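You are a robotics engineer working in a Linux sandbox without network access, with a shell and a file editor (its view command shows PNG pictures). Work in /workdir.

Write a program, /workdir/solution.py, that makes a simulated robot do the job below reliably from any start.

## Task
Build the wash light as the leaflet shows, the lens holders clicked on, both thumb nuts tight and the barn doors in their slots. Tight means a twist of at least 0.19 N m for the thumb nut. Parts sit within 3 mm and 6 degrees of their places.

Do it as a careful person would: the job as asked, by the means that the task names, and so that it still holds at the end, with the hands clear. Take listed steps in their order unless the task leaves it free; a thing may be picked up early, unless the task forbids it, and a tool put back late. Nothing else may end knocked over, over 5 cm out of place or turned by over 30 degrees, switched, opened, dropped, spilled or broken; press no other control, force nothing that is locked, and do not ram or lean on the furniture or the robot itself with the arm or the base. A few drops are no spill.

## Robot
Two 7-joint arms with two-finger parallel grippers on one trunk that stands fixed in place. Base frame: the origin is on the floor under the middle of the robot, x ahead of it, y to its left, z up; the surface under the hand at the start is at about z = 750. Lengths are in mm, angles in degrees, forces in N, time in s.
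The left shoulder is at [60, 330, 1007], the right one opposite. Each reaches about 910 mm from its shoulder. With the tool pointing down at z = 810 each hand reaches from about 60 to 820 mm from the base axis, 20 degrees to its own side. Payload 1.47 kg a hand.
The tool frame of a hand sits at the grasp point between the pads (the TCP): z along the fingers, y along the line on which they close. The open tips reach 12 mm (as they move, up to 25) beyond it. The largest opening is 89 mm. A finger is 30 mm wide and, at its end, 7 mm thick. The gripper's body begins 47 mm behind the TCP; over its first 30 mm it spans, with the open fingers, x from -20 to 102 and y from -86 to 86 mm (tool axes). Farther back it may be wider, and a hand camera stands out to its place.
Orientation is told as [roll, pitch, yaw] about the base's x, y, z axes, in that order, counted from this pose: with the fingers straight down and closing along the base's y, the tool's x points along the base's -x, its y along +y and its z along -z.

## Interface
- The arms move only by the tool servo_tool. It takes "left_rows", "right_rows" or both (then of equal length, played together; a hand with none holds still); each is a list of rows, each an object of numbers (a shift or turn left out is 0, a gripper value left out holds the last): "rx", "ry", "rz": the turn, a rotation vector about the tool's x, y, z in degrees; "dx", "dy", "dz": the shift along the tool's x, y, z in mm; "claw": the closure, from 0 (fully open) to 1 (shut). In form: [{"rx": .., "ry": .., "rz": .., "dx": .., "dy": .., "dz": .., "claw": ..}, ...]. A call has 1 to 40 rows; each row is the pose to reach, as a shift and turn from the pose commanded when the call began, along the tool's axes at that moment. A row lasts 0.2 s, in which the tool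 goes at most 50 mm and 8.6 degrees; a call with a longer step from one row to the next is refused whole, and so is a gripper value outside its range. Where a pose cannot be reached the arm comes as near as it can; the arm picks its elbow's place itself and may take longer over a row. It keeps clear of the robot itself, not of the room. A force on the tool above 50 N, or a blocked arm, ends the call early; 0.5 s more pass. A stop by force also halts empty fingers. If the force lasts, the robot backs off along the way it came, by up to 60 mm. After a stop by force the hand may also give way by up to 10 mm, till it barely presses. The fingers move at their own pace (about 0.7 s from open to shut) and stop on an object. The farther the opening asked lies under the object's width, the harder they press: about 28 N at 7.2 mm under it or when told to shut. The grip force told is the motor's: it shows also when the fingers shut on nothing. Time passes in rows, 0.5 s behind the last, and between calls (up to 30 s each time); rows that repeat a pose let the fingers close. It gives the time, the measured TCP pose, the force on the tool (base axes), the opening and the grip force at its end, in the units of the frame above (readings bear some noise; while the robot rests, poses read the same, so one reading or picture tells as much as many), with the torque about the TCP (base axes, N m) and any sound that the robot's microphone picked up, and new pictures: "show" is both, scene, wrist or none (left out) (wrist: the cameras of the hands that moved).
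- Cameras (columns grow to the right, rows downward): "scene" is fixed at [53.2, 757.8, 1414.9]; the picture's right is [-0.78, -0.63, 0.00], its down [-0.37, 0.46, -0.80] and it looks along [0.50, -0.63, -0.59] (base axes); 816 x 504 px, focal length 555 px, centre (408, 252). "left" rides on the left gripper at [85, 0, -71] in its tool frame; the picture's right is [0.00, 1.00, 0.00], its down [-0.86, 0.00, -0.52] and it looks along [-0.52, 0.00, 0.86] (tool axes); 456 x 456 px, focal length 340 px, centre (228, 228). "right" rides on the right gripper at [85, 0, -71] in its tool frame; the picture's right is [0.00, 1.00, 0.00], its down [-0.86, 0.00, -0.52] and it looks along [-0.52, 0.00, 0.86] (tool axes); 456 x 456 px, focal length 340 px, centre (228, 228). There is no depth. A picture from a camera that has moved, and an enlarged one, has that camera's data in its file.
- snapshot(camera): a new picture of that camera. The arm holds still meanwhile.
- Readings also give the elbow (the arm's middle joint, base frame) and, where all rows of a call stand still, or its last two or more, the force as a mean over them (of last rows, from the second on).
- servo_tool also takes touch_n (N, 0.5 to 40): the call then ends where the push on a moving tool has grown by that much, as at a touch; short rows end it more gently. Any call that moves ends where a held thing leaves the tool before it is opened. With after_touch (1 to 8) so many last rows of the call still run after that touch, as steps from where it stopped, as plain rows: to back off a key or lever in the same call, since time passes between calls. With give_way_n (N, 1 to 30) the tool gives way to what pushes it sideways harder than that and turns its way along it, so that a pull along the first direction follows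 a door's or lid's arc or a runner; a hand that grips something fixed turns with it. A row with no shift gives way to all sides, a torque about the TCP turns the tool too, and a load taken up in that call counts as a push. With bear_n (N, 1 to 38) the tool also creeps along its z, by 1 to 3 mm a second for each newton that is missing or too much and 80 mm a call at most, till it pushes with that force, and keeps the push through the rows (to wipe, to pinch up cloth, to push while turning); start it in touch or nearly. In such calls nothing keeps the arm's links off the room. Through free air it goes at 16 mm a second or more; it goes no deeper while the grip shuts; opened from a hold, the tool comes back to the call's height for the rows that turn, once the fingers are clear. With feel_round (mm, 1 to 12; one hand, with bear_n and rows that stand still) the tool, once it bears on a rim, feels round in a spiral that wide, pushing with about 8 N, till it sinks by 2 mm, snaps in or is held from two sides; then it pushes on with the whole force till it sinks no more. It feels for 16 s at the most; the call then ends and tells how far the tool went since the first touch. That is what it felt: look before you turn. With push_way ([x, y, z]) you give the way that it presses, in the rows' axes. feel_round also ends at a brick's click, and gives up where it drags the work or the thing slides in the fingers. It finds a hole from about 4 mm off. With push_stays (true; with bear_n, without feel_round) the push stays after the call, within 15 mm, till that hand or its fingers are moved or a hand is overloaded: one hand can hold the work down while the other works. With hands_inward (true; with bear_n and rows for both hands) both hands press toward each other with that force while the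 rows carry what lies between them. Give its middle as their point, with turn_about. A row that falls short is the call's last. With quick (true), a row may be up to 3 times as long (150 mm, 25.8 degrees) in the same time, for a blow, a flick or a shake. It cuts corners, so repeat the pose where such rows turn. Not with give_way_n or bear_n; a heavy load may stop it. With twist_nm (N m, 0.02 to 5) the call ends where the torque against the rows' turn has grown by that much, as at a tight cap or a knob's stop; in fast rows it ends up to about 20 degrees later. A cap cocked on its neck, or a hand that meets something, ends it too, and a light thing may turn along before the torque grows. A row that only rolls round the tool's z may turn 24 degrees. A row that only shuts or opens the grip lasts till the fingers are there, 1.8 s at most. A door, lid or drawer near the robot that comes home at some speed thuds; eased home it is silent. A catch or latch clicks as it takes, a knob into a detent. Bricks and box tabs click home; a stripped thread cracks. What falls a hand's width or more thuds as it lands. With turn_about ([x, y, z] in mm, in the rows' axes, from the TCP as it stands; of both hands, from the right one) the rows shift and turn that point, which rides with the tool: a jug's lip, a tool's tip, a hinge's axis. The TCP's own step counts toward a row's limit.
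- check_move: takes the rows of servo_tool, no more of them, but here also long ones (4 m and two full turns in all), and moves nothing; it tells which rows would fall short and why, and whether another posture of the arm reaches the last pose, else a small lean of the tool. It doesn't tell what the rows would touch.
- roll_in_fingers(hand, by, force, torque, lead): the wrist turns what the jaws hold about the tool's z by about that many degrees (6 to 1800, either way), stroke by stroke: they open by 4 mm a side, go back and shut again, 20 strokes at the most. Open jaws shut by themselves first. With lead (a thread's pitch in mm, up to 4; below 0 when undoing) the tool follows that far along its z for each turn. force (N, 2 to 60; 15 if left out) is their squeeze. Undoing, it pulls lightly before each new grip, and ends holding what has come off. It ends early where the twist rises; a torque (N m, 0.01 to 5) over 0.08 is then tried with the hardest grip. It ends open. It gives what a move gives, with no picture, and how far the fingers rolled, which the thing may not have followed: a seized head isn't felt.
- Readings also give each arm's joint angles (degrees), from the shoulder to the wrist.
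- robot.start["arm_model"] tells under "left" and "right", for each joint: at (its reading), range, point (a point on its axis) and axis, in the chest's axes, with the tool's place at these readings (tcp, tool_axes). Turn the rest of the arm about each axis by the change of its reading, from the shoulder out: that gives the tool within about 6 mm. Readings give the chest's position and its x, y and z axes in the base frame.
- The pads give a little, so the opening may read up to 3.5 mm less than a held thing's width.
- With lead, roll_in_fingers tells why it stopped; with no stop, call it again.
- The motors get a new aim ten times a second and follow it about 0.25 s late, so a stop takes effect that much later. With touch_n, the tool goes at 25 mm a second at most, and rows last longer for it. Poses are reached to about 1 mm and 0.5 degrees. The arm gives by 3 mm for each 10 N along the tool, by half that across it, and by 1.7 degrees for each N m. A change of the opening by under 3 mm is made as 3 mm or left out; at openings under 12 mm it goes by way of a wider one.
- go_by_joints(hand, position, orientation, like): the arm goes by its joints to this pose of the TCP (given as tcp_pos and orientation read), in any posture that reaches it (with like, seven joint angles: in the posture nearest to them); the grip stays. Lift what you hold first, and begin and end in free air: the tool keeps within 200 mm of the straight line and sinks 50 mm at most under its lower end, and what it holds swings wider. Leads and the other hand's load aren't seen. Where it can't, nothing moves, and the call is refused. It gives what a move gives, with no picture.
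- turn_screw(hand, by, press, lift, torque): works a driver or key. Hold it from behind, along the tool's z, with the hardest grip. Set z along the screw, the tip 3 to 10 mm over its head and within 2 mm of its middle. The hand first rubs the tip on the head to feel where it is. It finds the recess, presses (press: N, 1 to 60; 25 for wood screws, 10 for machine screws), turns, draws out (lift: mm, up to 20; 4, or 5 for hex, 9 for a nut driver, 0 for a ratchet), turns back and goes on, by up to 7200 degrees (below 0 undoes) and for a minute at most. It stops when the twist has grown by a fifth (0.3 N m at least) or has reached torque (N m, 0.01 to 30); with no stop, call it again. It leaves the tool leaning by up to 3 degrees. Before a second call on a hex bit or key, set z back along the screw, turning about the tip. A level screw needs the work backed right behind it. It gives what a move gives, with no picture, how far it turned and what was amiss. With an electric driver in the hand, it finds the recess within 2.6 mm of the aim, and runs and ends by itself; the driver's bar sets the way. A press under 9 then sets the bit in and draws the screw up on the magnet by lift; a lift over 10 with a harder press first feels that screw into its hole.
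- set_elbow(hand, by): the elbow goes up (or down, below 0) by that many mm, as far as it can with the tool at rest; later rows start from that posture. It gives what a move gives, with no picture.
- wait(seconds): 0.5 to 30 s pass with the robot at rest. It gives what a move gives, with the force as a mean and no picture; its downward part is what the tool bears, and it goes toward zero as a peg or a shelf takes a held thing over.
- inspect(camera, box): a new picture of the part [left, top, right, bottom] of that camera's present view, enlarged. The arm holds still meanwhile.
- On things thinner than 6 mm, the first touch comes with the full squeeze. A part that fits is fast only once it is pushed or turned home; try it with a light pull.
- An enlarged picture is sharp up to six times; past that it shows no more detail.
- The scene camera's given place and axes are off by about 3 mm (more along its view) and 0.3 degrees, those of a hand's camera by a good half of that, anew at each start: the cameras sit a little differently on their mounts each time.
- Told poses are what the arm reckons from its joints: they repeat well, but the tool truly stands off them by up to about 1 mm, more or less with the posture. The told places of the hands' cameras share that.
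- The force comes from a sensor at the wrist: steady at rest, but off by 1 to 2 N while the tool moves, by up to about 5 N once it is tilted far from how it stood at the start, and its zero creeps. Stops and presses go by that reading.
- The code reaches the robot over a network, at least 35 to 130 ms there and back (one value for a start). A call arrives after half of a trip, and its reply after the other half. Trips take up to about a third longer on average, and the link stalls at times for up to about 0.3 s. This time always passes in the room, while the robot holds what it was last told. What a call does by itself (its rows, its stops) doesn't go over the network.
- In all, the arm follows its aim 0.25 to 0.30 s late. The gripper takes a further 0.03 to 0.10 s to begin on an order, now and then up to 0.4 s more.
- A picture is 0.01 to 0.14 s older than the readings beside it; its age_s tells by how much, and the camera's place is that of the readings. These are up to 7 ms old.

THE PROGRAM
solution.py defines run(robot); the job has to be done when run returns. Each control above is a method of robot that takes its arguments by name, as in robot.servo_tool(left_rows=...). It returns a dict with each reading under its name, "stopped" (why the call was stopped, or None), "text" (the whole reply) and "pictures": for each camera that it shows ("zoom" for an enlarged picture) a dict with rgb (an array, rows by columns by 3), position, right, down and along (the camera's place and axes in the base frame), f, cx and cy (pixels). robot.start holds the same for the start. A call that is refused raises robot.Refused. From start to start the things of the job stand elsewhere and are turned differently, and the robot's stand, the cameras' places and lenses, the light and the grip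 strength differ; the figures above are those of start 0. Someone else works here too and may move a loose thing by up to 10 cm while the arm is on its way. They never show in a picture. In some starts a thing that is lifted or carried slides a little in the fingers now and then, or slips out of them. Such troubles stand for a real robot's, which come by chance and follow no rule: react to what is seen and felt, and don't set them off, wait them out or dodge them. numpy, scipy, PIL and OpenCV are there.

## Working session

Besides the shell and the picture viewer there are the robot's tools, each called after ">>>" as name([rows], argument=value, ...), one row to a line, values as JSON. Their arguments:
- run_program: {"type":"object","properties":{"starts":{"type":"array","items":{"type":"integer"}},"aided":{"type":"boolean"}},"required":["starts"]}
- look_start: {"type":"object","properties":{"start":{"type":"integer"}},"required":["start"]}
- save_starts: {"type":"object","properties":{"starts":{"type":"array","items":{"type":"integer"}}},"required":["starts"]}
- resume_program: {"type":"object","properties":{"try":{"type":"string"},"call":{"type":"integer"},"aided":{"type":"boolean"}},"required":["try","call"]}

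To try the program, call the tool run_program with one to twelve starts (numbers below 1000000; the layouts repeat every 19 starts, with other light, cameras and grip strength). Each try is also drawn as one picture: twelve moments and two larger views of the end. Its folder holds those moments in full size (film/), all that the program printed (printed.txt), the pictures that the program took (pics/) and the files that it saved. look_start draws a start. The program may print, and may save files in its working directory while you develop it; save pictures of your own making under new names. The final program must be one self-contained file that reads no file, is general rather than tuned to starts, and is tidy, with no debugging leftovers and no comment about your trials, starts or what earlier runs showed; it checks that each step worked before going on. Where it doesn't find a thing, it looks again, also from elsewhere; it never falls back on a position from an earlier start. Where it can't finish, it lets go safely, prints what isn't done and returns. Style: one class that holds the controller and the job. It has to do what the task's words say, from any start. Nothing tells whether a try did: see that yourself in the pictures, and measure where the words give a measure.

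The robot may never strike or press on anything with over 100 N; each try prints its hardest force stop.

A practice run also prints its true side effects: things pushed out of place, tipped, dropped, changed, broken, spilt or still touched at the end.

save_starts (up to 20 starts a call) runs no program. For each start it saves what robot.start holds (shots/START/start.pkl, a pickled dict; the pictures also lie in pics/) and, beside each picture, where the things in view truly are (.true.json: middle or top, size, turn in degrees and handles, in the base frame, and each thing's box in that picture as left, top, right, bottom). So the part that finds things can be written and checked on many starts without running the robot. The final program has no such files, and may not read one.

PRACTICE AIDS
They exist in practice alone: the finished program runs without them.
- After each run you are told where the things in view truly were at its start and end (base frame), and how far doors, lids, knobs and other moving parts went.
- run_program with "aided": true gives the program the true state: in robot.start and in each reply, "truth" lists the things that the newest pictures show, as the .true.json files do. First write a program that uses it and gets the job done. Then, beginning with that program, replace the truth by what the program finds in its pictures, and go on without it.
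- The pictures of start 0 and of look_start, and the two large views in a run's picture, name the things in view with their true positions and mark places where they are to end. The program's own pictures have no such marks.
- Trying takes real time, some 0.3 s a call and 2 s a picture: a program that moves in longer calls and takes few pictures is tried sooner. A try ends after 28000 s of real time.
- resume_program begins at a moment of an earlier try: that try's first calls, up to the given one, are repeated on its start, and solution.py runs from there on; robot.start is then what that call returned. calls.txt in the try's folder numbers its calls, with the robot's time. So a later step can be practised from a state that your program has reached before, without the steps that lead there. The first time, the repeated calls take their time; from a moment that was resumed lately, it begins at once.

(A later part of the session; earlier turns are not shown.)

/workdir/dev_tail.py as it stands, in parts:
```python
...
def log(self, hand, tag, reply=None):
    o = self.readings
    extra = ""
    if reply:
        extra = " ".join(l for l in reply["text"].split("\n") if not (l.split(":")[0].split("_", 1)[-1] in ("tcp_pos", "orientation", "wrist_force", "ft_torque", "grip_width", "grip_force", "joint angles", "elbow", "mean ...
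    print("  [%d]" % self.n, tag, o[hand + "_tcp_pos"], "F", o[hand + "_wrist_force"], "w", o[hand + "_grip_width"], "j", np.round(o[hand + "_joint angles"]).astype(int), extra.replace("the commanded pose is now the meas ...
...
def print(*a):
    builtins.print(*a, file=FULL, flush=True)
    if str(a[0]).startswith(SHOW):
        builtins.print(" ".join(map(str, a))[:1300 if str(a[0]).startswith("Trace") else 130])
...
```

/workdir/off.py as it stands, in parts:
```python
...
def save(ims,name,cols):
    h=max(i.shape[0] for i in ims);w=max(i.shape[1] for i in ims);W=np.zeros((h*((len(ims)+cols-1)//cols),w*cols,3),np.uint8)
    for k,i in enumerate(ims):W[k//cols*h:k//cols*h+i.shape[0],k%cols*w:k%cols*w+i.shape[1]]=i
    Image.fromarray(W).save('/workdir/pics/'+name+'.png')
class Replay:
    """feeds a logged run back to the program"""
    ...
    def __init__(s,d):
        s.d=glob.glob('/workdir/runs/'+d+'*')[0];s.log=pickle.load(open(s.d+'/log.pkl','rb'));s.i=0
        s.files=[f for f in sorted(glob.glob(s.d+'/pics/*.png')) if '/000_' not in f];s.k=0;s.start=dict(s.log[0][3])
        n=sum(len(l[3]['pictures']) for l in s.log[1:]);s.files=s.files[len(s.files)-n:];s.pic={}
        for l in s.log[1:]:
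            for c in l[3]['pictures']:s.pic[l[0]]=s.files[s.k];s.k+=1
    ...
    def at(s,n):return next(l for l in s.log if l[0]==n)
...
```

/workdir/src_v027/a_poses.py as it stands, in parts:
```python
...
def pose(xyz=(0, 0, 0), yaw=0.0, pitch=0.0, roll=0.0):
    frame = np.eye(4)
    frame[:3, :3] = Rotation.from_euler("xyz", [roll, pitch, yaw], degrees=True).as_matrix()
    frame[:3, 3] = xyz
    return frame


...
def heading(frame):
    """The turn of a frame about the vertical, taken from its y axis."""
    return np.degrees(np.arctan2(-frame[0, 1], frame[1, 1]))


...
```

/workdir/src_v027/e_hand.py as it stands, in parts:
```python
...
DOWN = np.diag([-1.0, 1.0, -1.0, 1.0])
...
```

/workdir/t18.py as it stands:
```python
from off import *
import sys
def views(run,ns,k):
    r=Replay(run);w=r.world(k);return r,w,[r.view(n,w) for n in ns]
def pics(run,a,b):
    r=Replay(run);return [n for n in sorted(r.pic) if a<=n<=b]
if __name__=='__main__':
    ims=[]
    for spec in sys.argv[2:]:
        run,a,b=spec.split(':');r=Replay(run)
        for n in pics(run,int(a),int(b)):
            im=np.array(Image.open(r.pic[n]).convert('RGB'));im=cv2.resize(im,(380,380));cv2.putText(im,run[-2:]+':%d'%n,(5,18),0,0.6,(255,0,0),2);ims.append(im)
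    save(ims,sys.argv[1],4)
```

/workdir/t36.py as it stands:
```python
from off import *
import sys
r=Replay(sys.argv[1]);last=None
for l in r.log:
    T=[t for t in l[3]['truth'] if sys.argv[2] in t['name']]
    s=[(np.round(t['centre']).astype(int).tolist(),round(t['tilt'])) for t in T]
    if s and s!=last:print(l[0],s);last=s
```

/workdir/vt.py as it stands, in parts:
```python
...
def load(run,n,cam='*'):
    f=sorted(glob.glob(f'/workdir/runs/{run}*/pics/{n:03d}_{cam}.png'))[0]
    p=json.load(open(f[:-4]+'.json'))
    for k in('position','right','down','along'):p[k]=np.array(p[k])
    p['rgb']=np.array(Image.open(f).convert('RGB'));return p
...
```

```bash
cd /workdir; sed -n '/mark 13 call/,$p' runs/028_start111/full.txt | cut -c1-190 | head -110; python3 t36.py 028_start111 "door holder"
```

```text
mark 13 call 279 t 749.6
  work [-0.28 -0.56 -0.46 -0.06] 0.93 419 [0.03 0.05 0.07 0.04]
  placed [ 0.55  0.8   5.8  -0.   -0.  ] 0.85 75 [0.34 0.12 0.5  0.3  0.01]
  [286] roll [440.1, 18.6, 875.6] F [-0.2, 0.3, -0.1] w 38.4 j [ 43  15   0 114  -1  52 161] fingers rolled: 940.0 strokes: 6
  [288] roll [440.8, 19.3, 875.9] F [-0.4, -0.2, -0.4] w 38.4 j [ 42  15   1 114  -1  52 161] fingers rolled: 900.0 strokes: 6
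  [290] roll [440.9, 18.4, 877.5] F [-0.4, 0.0, -0.6] w 38.4 j [ 33  14  10 114  -3  51  85] fingers rolled: 309.0 strokes: 4 stopped: the twist at the wrist rose to the torque asked for
  work [ 0.27  0.59 -0.43  0.  ] 0.94 427 [0.03 0.05 0.07 0.04]
  placed [ 0.56  0.7  -0.19  0.   -0.  ] 0.84 74 [0.34 0.13 0.53 0.3  0.01]
mark 13 call 293 t 922.6
13 long barn door right [ 540. -380.] 0
  rack [ 0.   0.5 -0.8 -0.1] 0.81 313
  rack [ 0.6  0.1 -0.8  0. ] 0.73 167
  [298] grip [540.2, -379.8, 832.4] F [-0.2, 0.0, -0.2] w 1.9 j [  6  14 -12 124   4  43  76] 
  work [-0.05  0.03 -0.32  0.07] 0.85 457 [0.04 0.05 0.09 0.04]
  [306] down -0.1 off [-0.1  0. ] [496.1, -44.1, 907.0] F [0.0, 0.3, 0.2] w 1.9 j [ 11  14  24 111  -7  56 -48] 
  end -0.1
  placed [ 0.41  1.01 -0.46 -0.39  0.77] 0.88 193 [0.12 0.12 0.21 0.08 0.13]
mark 14 call 310 t 959.5
14 short barn door right [ 461. -387.] 0
  rack [-1.2 -0.5 -0.5  0.1] 0.9 538
  rack [ 0.2 -0.  -0.9  0. ] 0.87 330
  [315] grip [459.7, -387.3, 832.6] F [0.5, 0.2, -0.6] w 1.9 j [ -3   0  -5 141   0  38  76] 
  TRUE held short barn door [24.7 -0.3 17.6] tilt 33 1
  work [ 0.74 -0.09  0.18  0.14] 0.76 397 [0.05 0.05 0.11 0.05]
  [323] down -0.3 off [-3.6  0.3] [432.3, -127.1, 907.5] F [-0.1, -0.1, -1.9] w 1.9 j [ 18  -4  11 132   2  53  30] 
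  end -0.3
  placed [-0.   -0.1   6.17 -0.1   3.07] 0.08 10 [0.8  0.3  1.61 0.47 1.16]
  work [-0.09 -0.29  0.04 -0.09] 0.79 507 [0.07 0.13 0.15 0.05]
  placed [-0.06 -0.1   6.14 -0.13  3.37] 0.08 10 [0.6  0.3  1.25 0.46 0.92]
Trying again: it does not sit right.
mark 14 call 327 t 995.8
  search short barn door [ 435. -127.  875.]
  locate 0.81 [ 501. -234.  798.] 4
  noted short barn door [ 501. -234.  798.] tilt 4
take up short barn door ('right', 'top', 18.3, 2, 18, 'slant', 16)
  spot [-0.5  1.3 -0.   0.4] 0.54 166
  [342] grip [506.7, -233.0, 832.2] F [-0.4, -1.1, -0.1] w 1.9 j [  4  19   6 114   4  62  32] 
  shown [-0.57  0.1  -2.27 -0.41 -0.24] 0.94 179
Trying again: the arm does not get there.
  search housing [438. -42. 750.]
  TRUE held short barn door [-0.1  0.4  4.3] tilt 14 16
  TRUE held short barn door [-0.4 -0.2 17.8] tilt 45 45
  shown [ 0.84  0.18 16.56 -5.27  0.08] 0.91 176
  work [0.4  0.42 0.72 0.27] 0.78 416 [0.07 0.04 0.11 0.05]
  [381] down -0.7 off [ 0.2 -0.1] [449.8, 44.9, 923.1] F [-0.7, 0.1, 2.3] w 1.9 j [21 23 24 95 -2 71 47] 
  end -0.7
  placed [ 0.14  0.27 -0.37 -0.01  1.01] 0.94 164 [0.07 0.18 0.27 0.17 0.18]
mark 15 call 385 t 1137.9
15 short barn door right [ 500. -384.] 0
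  rack [0. 0. 0. 0.] 0.0 0
Trying again: the rack is not where it was.
mark 15 call 388 t 1147.1
  search door rack [ 520. -382.  750.]
15 long barn door right [ 531. -162.] 8
  rack [ 0.3  0.5  0.2 -0.2] 0.83 522
  rack [ 0.1  0.2 -0.3  0.1] 0.84 340
  [398] grip [533.8, -165.3, 832.8] F [-1.6, -3.9, 0.6] w 2.3 j [ -7  22  26 113  -6  54  44] 
  TRUE held long barn door [ 2.9  0.7 10.5] tilt 1 0
  work [-0.82 -0.11 -0.43  0.05] 0.68 319 [0.05 0.11 0.12 0.06]
  [404] down 11.2 off [-0.2 -0.3] [380.5, -35.0, 918.5] F [-0.8, -0.8, 0.1] w 1.9 j [  7   1  39 123  -8  62 -39] 
  [405] bear 5 {'give_way_n': 1} [380.8, -35.0, 918.5] F [-1.7, -1.8, 4.3] w 1.9 j [  7   1  39 123  -8  62 -39] 
  [406] bear 8 {'feel_round': 3} [378.8, -37.7, 917.6] F [0.0, 3.0, 6.9] w 1.9 j [  7  -1  38 126  -6  59 -40] the right : [-2.0, -2.6, -0.8]
  end 10.2
  [407] bear 1.5 {'give_way_n': 1} [378.4, -37.9, 917.7] F [0.5, 2.4, 1.4] w 1.9 j [  7  -1  38 126  -6  59 -39] 
Trying again: it does not go in.
  TRUE held long barn door [ 1.8 -0.   9.8] tilt 44 45
  shown [ 1.93  0.01  8.81 -0.02 -0.47] 0.94 249
  TRUE held long barn door [1.2 0.2 7.5] tilt 1 0
  work [ 0.12  0.33 -0.12  0.03] 0.68 323 [0.05 0.1  0.12 0.05]
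  [427] down 7.1 off [-0.  -0.5] [380.8, -35.7, 923.8] F [-0.6, 0.2, 0.7] w 1.9 j [ 10   0  35 123  -6  62 -39] 
  [428] bear 5 {'give_way_n': 1} [380.8, -35.5, 923.8] F [-0.7, -0.5, 5.2] w 1.9 j [ 10   1  35 123  -7  62 -39] 
  [429] bear 8 {'feel_round': 3} [381.0, -36.3, 923.6] F [-0.6, 3.5, 4.1] w 1.9 j [ 11   0  34 123  -6  62 -41] the right : [0.1, -0.9, -0.4]
  end 6.9
  [430] bear 1.5 {'give_way_n': 1} [380.3, -36.3, 923.5] F [0.0, 3.1, 0.6] w 1.9 j [ 11   0  34 123  -7  62 -40] 
Trying again: it does not go in.
  TRUE held long barn door [ 0.8 -0.1  7.6] tilt 44 45
  shown [ 0.81  0.04  6.82 -0.55 -0.53] 0.94 251
  TRUE held long barn door [-0.6  0.9  3. ] tilt 3 0
  work [-0.11 -0.4  -0.15  0.05] 0.77 409 [0.04 0.07 0.11 0.05]
  [449] down 13.3 off [ 0.3 -0.4] [380.6, -35.2, 936.8] F [-0.3, 0.5, 0.5] w 1.9 j [ 13  -1  32 122  -6  64 -40] 
  [450] bear 5 {'give_way_n': 1} [381.2, -35.0, 937.1] F [-0.9, 0.1, 5.2] w 1.9 j [ 13   0  32 122  -6  64 -40] 
  [451] bear 8 {'feel_round': 3} [383.4, -34.8, 926.5] F [-1.4, 0.8, 0.8] w 1.9 j [ 12   0  31 124  -4  61 -42] the right : [2.5, 0.0, -10.4] stopped in row 10 (right hand): it sank and bear
  end 3.0
  placed [-0.21 -1.67 -1.42  0.02  1.2 ] 0.91 177 [0.14 0.13 0.27 0.08 0.16]
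mark 16 call 455 t 1327.6
16 short barn door right [ 501. -235.] 0
  rack [ 0.5 -3.5 -0.6  1.1] 0.91 783
  rack [-0.3 -0.1 -0.5  0. ] 0.87 657
  [461] grip [501.7, -238.5, 833.0] F [-0.2, 0.2, -0.1] w 0.0 j [ -2   8  14 131  -3  41  36] 
Trying again: the fingers did not get it.
mark 16 call 463 t 1344.8
  search short barn door [ 501. -239.  800.]
  locate 0.76 [ 465. -128.  880.] 28
  locate 0.76 [ 465. -128.  880.] 28
  locate 0.76 [ 465. -128.  880.] 28
  noted short barn door [ 465. -128.  880.] tilt 28
take up short barn door ('left', 'top', 19.5, 2, 18, 'slant', 4)
  spot [-2.1 -0. ] 0.77 153
  [478] grip [454.2, -127.9, 915.0] F [-0.1, -0.4, -0.1] w 1.9 j [ 23  31  35  89 -22  64  61] 
  TRUE held short barn door [ 3.3 -0.2  0. ] tilt 45 45
  shown [ 2.87 -1.17 -1.12 -0.31  0.21] 0.92 172
  work [ 0.98  0.33 -0.28 -0.13] 0.87 295 [0.18 0.04 0.15 0.05]
  [497] down 1.0 off [ 0.1 -0.4] [430.5, -126.5, 911.0] F [0.6, 0.1, 0.2] w 1.9 j [  7  28  57 107 -55  55 -92] 
  end 1.0
  placed [-0.03  0.23  1.66  0.08 -0.97] 0.94 164 [0.07 0.18 0.27 0.17 0.18]
The wash light is built.
```

```bash
cd /workdir; cat lg.py; python3 lg.py 028_start111 311 324 | cut -c1-260; python3 t18.py a 028_start111:311:336
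```

```text
import sys,pickle,glob,numpy as np
from scipy.spatial.transform import Rotation as R
d=glob.glob('runs/'+sys.argv[1]+'*')[0];L=pickle.load(open(d+'/log.pkl','rb'));a,b=map(int,sys.argv[2:4])
for n,c,arg,r in L:
    if a<=n<=b and c!='start':
        h=arg.get('hand') or arg.get('camera') or [k for k in arg if k.endswith('rows')][0][:-5]
        rows=arg.get(h+'_rows',[]);o={k:v for k,v in arg.items() if not k.endswith('rows') and k not in('push_way','camera','hand')}
        if h+'_tcp_pos' not in r:print(n,c,h,r.get('clock'),r.get('heard') or '');continue
        print(n,c[:5],h[0],len(rows),[round(v,1) for v in rows[-1].values()] if rows else '',o or '',r[h+'_tcp_pos'],r[h+'_orientation'],'F',r[h+'_wrist_force'],'w',r[h+'_grip_width'],'t',r['clock'],(r['stopped'] or '')[:60],r.get('heard') or '')
311 servo r 18 [-42.5, 343.5, 77.2, 0.5, 0.2, 82.1, 0.8]  [462.0, -387.0, 897.3] [-0.1, -0.2, 95.2] F [-0.4, 0.1, -0.1] w 16.3 t 964.8  
312 servo r 1 [0.0] {'show': 'wrist'} [462.1, -386.9, 897.2] [-0.1, -0.1, 95.2] F [-0.2, 0.0, -0.1] w 16.3 t 965.6  
313 servo r 14 [0.2, 2.5, 64.5, -0.1, 0.1, 0.0] {'touch_n': 6} [459.3, -387.3, 832.2] [0.0, -0.2, 95.2] F [-0.2, 0.0, -0.2] w 16.3 t 969.1  
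314 servo r 1 [0.0] {'show': 'wrist'} [459.5, -387.3, 832.6] [-0.1, -0.1, 95.2] F [-0.5, 0.2, -0.2] w 16.3 t 970.0  
315 servo r 1 [1.0]  [459.7, -387.3, 832.6] [-0.2, -0.1, 95.2] F [0.5, 0.2, -0.6] w 1.9 t 971.1  
316 servo r 5 [-0.0, -0.1, -25.0, -0.0, 0.0, -0.0]  [459.3, -387.3, 858.0] [-0.1, -0.1, 95.2] F [-0.5, -0.1, -0.8] w 1.9 t 972.7  
317 servo r 21 [-261.4, 1.3, -134.8, -0.1, -0.2, -81.9]  [434.1, -126.0, 992.1] [0.0, -0.4, 177.0] F [-0.1, 0.2, -1.0] w 1.9 t 977.7  
318 servo r 12 [0.5, 1.3, 59.8, 0.2, 0.3, -0.1] {'touch_n': 10} [436.1, -126.9, 936.9] [-0.2, 0.4, 176.9] F [-0.1, -0.3, 6.1] w 1.9 t 980.8  
319 servo r 1 [-2.0, 0.6, 4.6, 0.0, -0.5, -0.2]  [435.7, -127.4, 934.2] [-0.5, 0.5, 177.4] F [0.2, -0.4, 9.7] w 1.9 t 981.6  
320 servo r 1 [0.0] {'show': 'wrist'} [435.8, -127.6, 934.0] [-0.5, 0.5, 177.4] F [1.8, 0.1, 7.3] w 1.9 t 982.5  
321 servo r 3 [-0.9, -0.0, 11.2, -0.3, -0.6, 0.1]  [438.0, -126.4, 931.5] [-0.3, 0.7, 177.3] F [1.6, -1.3, 20.6] w 1.9 t 983.9  
322 servo r 1 [-3.0, 1.2, 9.7, -0.1, -0.8, 0.0]  [435.9, -126.8, 923.2] [-0.4, -0.1, 177.2] F [2.0, -0.7, 23.3] w 1.9 t 984.7  
323 servo r 12 [-0.8, 0.8, 17.4, -0.2, -0.0, -0.1] {'touch_n': 4} [432.3, -127.1, 907.5] [-0.3, -0.8, 177.3] F [-0.1, -0.1, -1.9] w 1.9 t 987.6 stopped in row 12 (right hand): the force on the tool change 
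324 servo r 1 [0.9]  [432.6, -127.1, 908.7] [-0.3, -0.8, 177.3] F [-0.2, 0.0, -0.4] w 6.1 t 989.0  
```

View /workdir/pics/a.png

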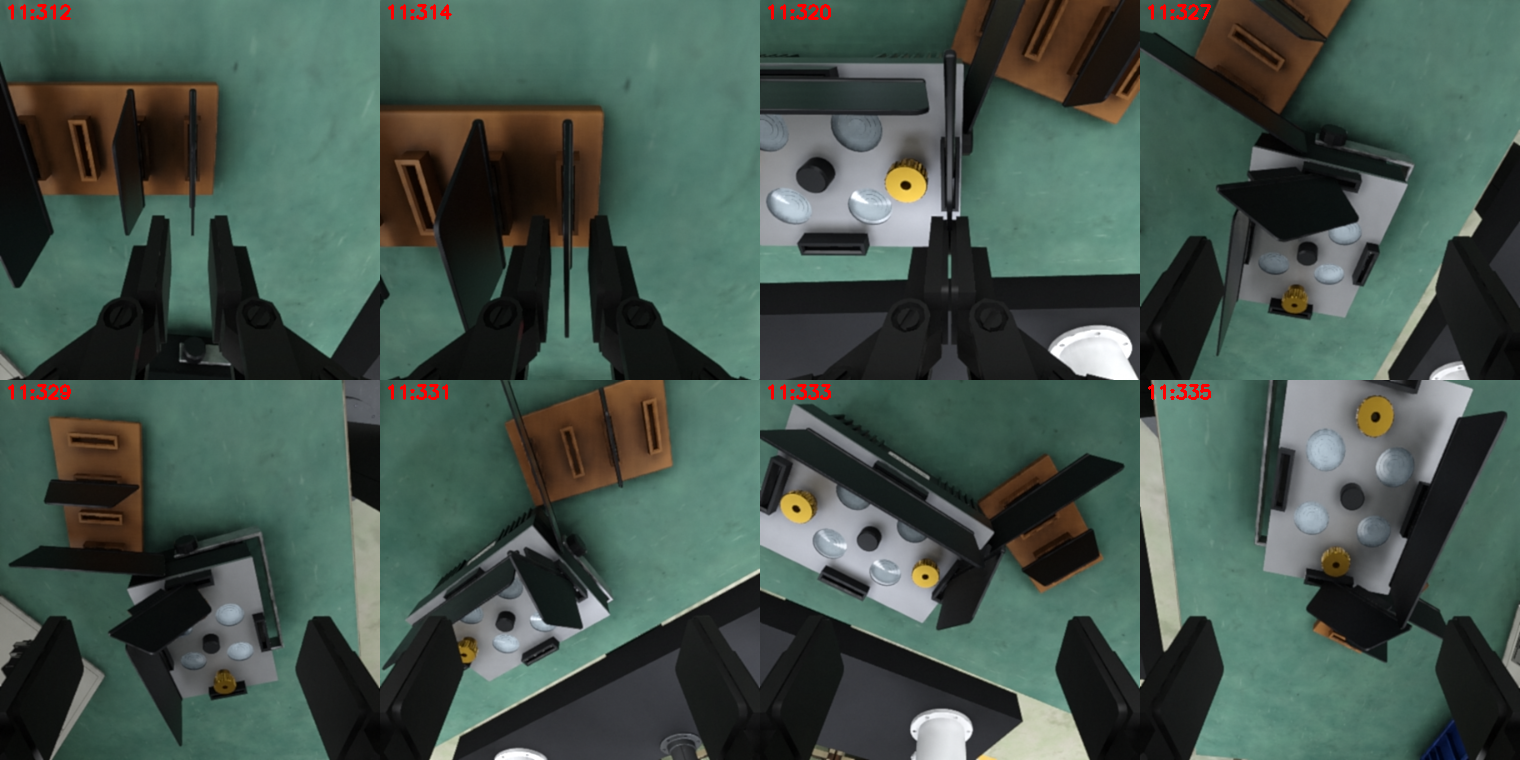

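```bash
cd /workdir; cat > t38.py <<'E'
from off import *
import sys
def rows_of(r,n):
    rd=dict(r.log[0][3])
    for m,c,a,rep in r.log[1:]:
        if m==n:
            h=[k for k in a if k.endswith('rows')][0][:-5];ro,pi,ya=rd[h+'_orientation'];t0=pose(rd[h+'_tcp_pos'],ya,pi,ro)@DOWN;out=[t0]
            for row in a[h+'_rows']:
                M=np.eye(4);M[:3,:3]=Rotation.from_rotvec([row.get(k,0) for k in('rx','ry','rz')],degrees=True).as_matrix();M[:3,3]=[row.get(k,0) for k in('dx','dy','dz')];out.append(t0@M)
            return out
        rd.update(rep)
if __name__=='__main__':
    r=Replay(sys.argv[1])
    for f in rows_of(r,int(sys.argv[2])):print(f[:3,3].round(),round(heading(f)),'door foot z',round(f[2,3]-68.6))
    for n in (314,320,327):print(n,[(t['name'][:7],np.round(t['centre']).tolist(),round(t['yaw']),round(t['tilt'])) for t in r.at(n)[3]['truth'] if 'door' in t['name']])
E
python3 t38.py 028_start111 317; ls runs/028_start111/film
```

```text
[ 459. -387.  858.] 95 door foot z 789
[ 459. -387.  858.] 95 door foot z 789
[ 459. -387.  858.] 95 door foot z 789
[ 453. -367.  858.] 102 door foot z 789
[ 447. -347.  858.] 109 door foot z 789
[ 441. -326.  858.] 116 door foot z 789
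[ 435. -304.  858.] 123 door foot z 789
[ 431. -283.  858.] 129 door foot z 789
[ 430. -272.  845.] 133 door foot z 777
[ 428. -261.  833.] 136 door foot z 764
[ 427. -239.  833.] 143 door foot z 764
[ 427. -231.  850.] 145 door foot z 781
[ 427. -224.  867.] 148 door foot z 798
[ 427. -216.  884.] 150 door foot z 815
[ 428. -194.  884.] 157 door foot z 815
[ 429. -187.  900.] 159 door foot z 831
[ 430. -179.  916.] 161 door foot z 847
[ 430. -172.  932.] 163 door foot z 864
[ 431. -164.  953.] 166 door foot z 884
[ 432. -157.  973.] 168 door foot z 904
[ 432. -149.  993.] 170 door foot z 925
[ 434. -127.  993.] 177 door foot z 925
314 [('long ba', [582.0, -376.0, 800.0], -85, 2), ('long ba', [497.0, -44.0, 875.0], 87, 0), ('short b', [501.0, -383.0, 800.0], -85, 0), ('short b', [461.0, -387.0, 800.0], -85, 0)]
320 [('long ba', [531.0, -165.0, 800.0], -23, 6), ('long ba', [497.0, -43.0, 875.0], 87, 0), ('short b', [502.0, -233.0, 800.0], -23, 5), ('short b', [461.0, -128.0, 884.0], -3, 33)]
327 [('long ba', [531.0, -165.0, 800.0], -23, 6), ('long ba', [497.0, -43.0, 875.0], 87, 0), ('short b', [502.0, -233.0, 800.0], -23, 5), ('short b', [460.0, -128.0, 884.0], -3, 36)]
00_0s.png
01_42s.png
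02_83s.png
03_127s.png
04_183s.png
05_259s.png
06_403s.png
07_645s.png
08_928s.png
09_1085s.png
10_1269s.png
11_1477s.png
```

```bash
cd /workdir; cat > t39.py <<'E'
from off import *
import sys
fs=sorted(glob.glob('runs/'+sys.argv[1]+'/pics/*.png'))[int(sys.argv[2]):int(sys.argv[3]) or None];ims=[]
for f in fs:
    im=cv2.resize(np.array(Image.open(f).convert('RGB')),(300,300));cv2.putText(im,f.split('/')[-1][:5],(5,18),0,0.6,(255,0,0),2);ims.append(im)
save(ims,'a',6)
E
python3 t39.py 027_start111 -36 0
```

```text
(no output)
```

View /workdir/pics/a.png

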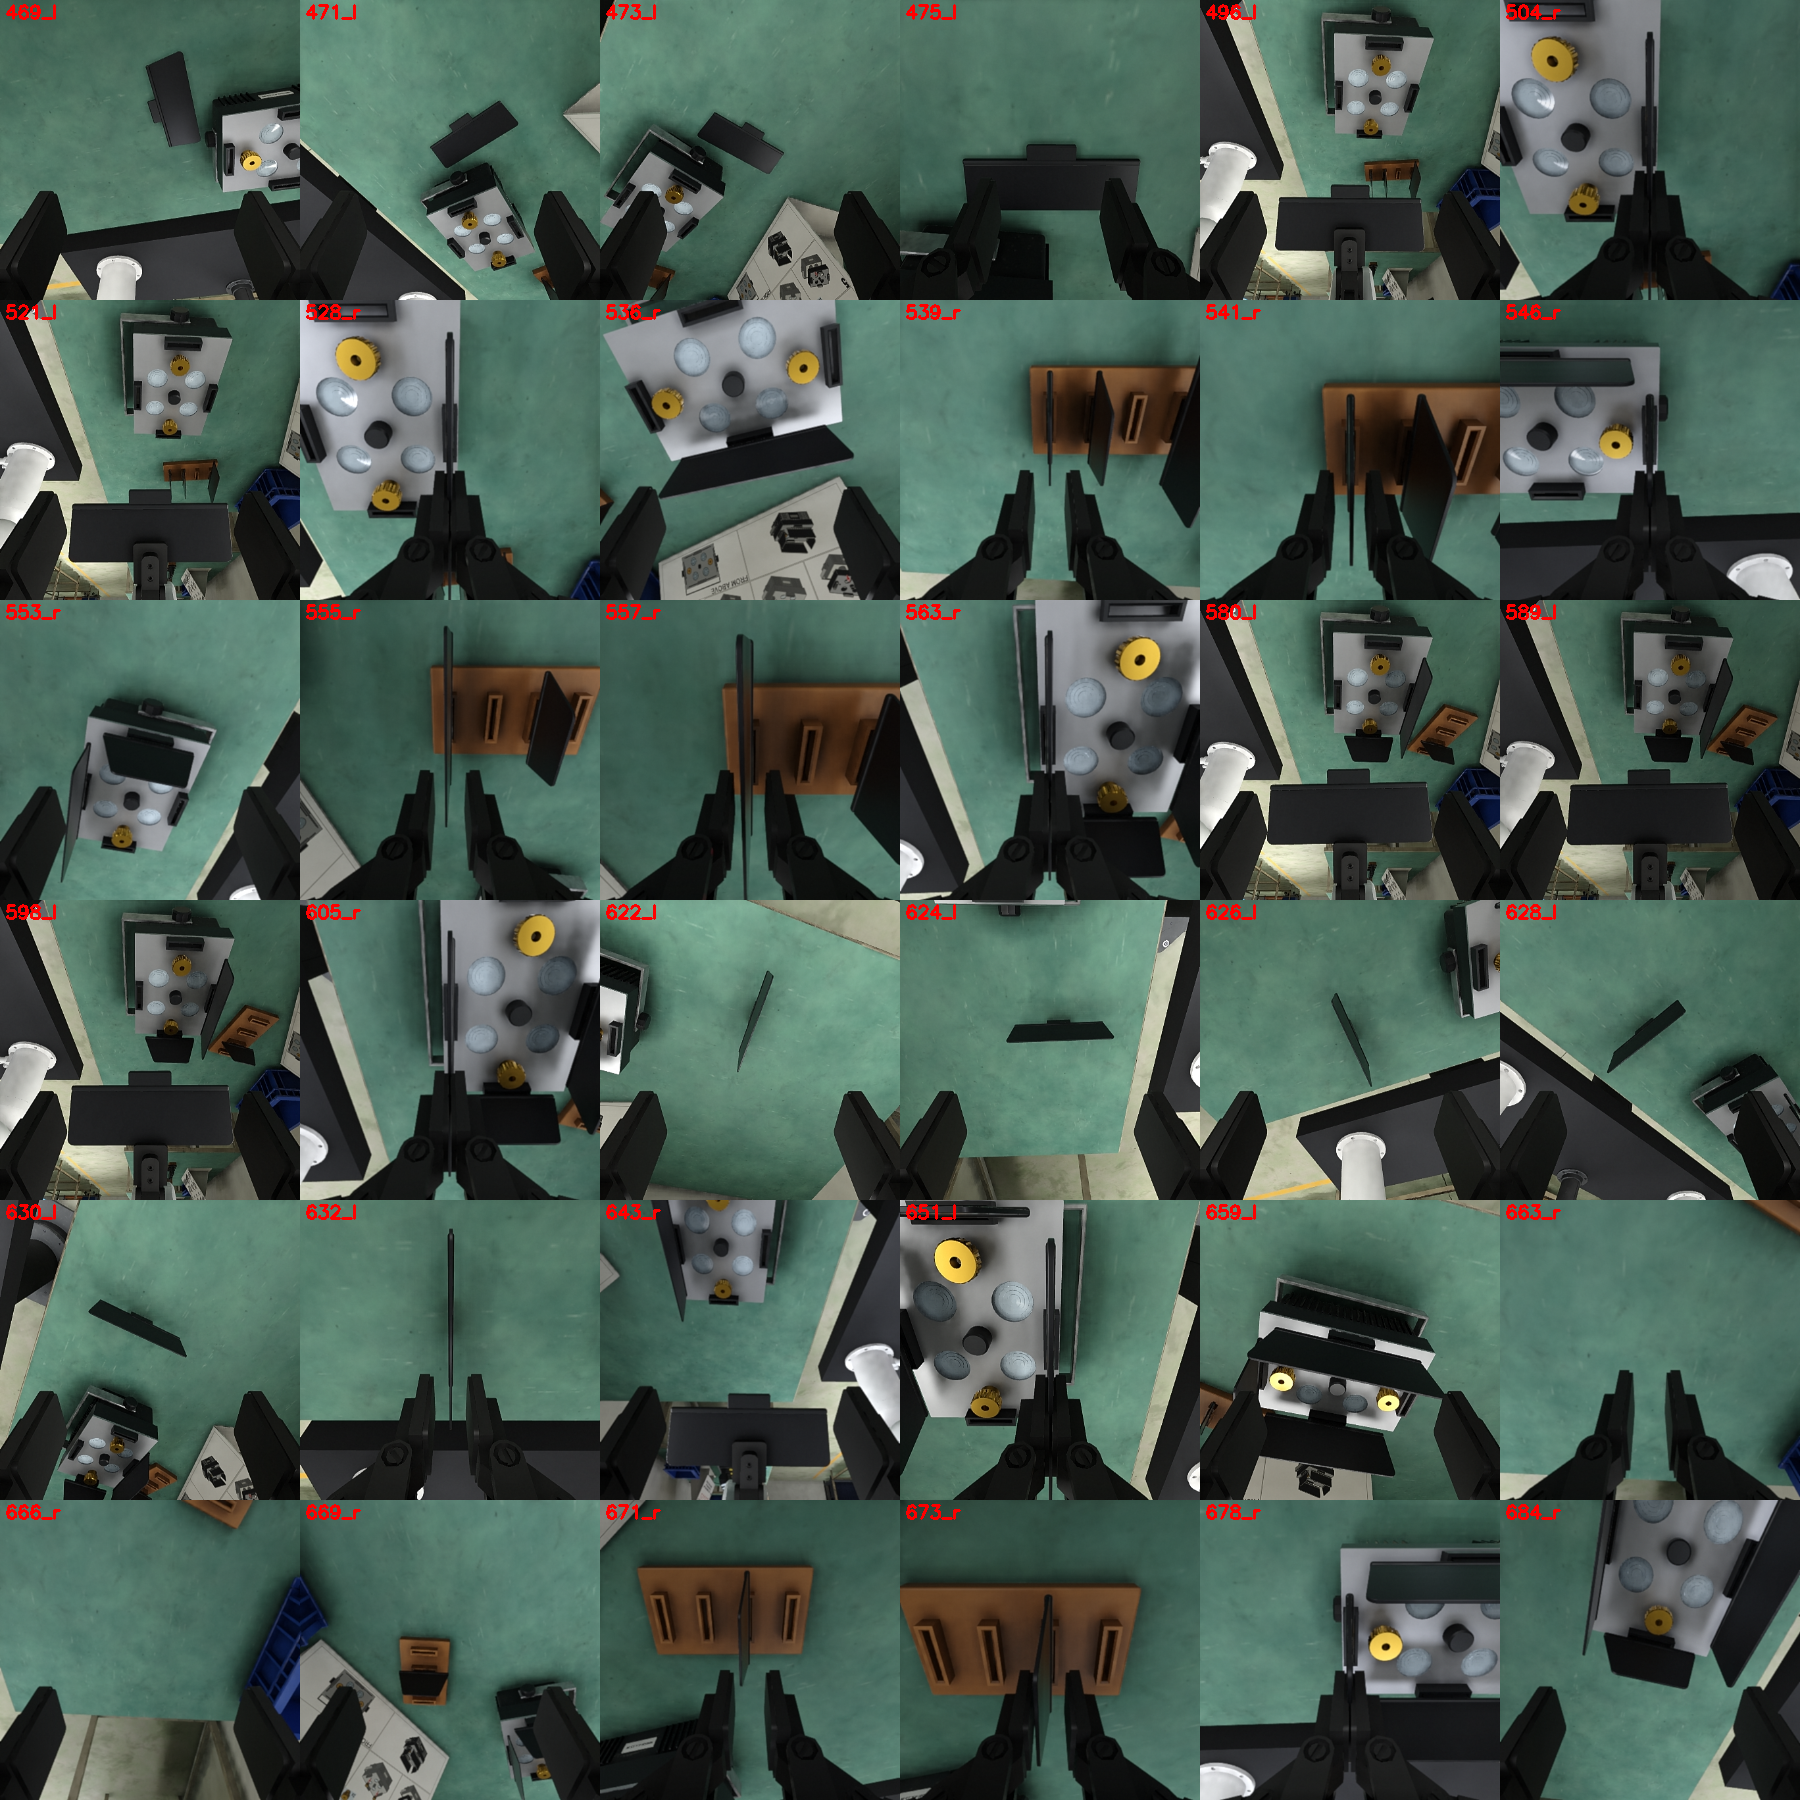

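```bash
cd /workdir; cat > t40.py <<'E'
import pickle,glob,numpy as np,re
out=[]
for d in sorted(glob.glob('runs/02[4-8]_*/log.pkl')):
    L=pickle.load(open(d,'rb'))
    for i in range(2,len(L)-2):
        n,c,a,r=L[i]
        if c!='servo_tool':continue
        h=[k for k in a if k.endswith('rows')][0][:-5];rows=a[h+'_rows']
        if rows==[{'claw':1.0}] and 1<r[h+'_grip_width']<3 and r[h+'_tcp_pos'][2]<845:
            f0=L[i-1][3][h+'_wrist_force'];f1=L[i+1][3][h+'_wrist_force'];t0=L[i-1][3][h+'_ft_torque'];t1=L[i+1][3][h+'_ft_torque']
            out.append((round(f1[2]-f0[2],1),np.round(np.subtract(t1,t0),2).tolist(),d[5:-8],n))
out.sort();print(len(out));print(*out[:12],sep='\n');print(np.percentile([o[0] for o in out],[0,10,50,90,100]));print([o for o in out if o[2]=='028_start111'])
E
python3 t40.py; grep -h "TRUE held" runs/02[3-8]*/full.txt | grep -v "tilt 4[45]" | sed 's/  TRUE held //' | sort | awk '{print}' | cut -c1-70 | head -70
```

```text
97
(-1.3, [-0.01, -0.02, 0.0], '026_start56', 397)
(-1.2, [0.0, 0.0, 0.0], '024_start46', 319)
(-1.1, [-0.04, 0.04, -0.01], '025_start39', 317)
(-1.1, [-0.02, -0.04, -0.01], '025_start54', 309)
(-1.1, [-0.01, -0.07, -0.01], '025_start68', 344)
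(-1.0, [-0.05, 0.0, -0.02], '028_start103', 348)
(-1.0, [-0.02, -0.03, -0.01], '028_start112', 333)
(-1.0, [-0.01, -0.03, 0.0], '024_start44', 315)
(-1.0, [0.02, 0.0, -0.01], '025_start48', 354)
(-1.0, [0.03, -0.01, 0.01], '024_start38', 340)
(-1.0, [0.05, 0.04, 0.0], '025_start39', 287)
(-1.0, [0.06, -0.03, -0.01], '024_start41', 343)
[-1.3  -1.   -0.6  -0.26  0.2 ]
[(-0.8, [-0.05, -0.03, -0.01], '028_start111', 298), (-0.6, [0.05, 0.0, 0.0], '028_start111', 315), (-0.1, [-0.01, -0.04, 0.01], '028_start111', 342), (0.1, [-0.12, 0.01, 0.41], '028_start111', 398)]
cover spacer [ 0.1 -0.2 53.4] tilt 0 0
cover spacer [ 0.2  0.  54.1] tilt 0 0
cover spacer [ 0.3  0.8 53.4] tilt 0 0
cover spacer [ 0.4  0.2 53.4] tilt 0 0
cover spacer [ 0.4 -1.7 53.5] tilt 0 0
cover spacer [ 0.6 -0.4 53.2] tilt 0 0
cover spacer [ 0.7 -0.6 52.9] tilt 0 0
cover spacer [ 1.   1.  53.5] tilt 0 0
cover spacer [ 1.9 -0.2 53.8] tilt 0 0
cover spacer [ 4.2 -0.3  4. ] tilt 67 0
cover spacer [ 9.6  0.1 13.9] tilt 16 0
cover spacer [-0.2 -0.3 54.4] tilt 0 0
cover spacer [-0.5 -0.2 53.9] tilt 0 0
cover spacer [-0.5 -0.7 54.3] tilt 0 0
cover spacer [-0.6  0.2 54. ] tilt 0 0
cover spacer [-0.6  1.1 -2.6] tilt 0 0
cover spacer [-0.7 -0.9 53.8] tilt 0 0
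cover spacer [-1.1 -2.2 53.7] tilt 0 0
cover spacer [-1.4  0.5 53.3] tilt 0 0
cover spacer [-8.5  2.6 52.6] tilt 0 0
front cover [ 0.1 -0.1  2.5] tilt 0 0
front cover [ 1.3 -0.7  5.7] tilt 6 0
front cover [-0.5 -0.6  6.5] tilt 0 0
frosted lens [ 0.3 -0.  -1.6] tilt 3 0
frosted lens [ 1.   0.1 -0.4] tilt 3 0
frosted lens [ 1.  -0.2  3.1] tilt 0 0
frosted lens [ 1.6 -0.9 -0.9] tilt 0 0
frosted lens [ 1.9 -0.6 -0.8] tilt 0 0
frosted lens [ 31.  -27.9  47.5] tilt 0 0
frosted lens [1.  0.4 1.8] tilt 0 0
lens holder [ 1.7  0.1 -1.6] tilt 0 0
lens holder [-0.7 -0.5 -2.9] tilt 1 0
long barn door [ 1.6 -1.4  0. ] tilt 0 0
long barn door [ 2.9  0.7 10.5] tilt 1 0
long barn door [-0.6  0.9  3. ] tilt 3 0
long barn door [-0.9 -0.1  2.1] tilt 0 0
long barn door [0.1 0.3 4. ] tilt 0 0
long barn door [0.3 0.7 4.5] tilt 0 0
long barn door [1.2 0.2 7.5] tilt 1 0
short barn door [-0.1  0.4  4.3] tilt 14 16
short barn door [-0.5  0.1  6.7] tilt 0 1
short barn door [-1.1  0.1  1.7] tilt 0 0
short barn door [-4.5 -0.7 13.8] tilt 0 0
short barn door [1.1 0.8 4.5] tilt 0 0
short barn door [24.7 -0.3 17.6] tilt 33 1
```

```bash
cd /workdir; python3 t39.py 027_start103 -48 -12; cp pics/a.png pics/b.png; python3 t39.py 027_start111 -54 -30
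```

```text
(no output)
```

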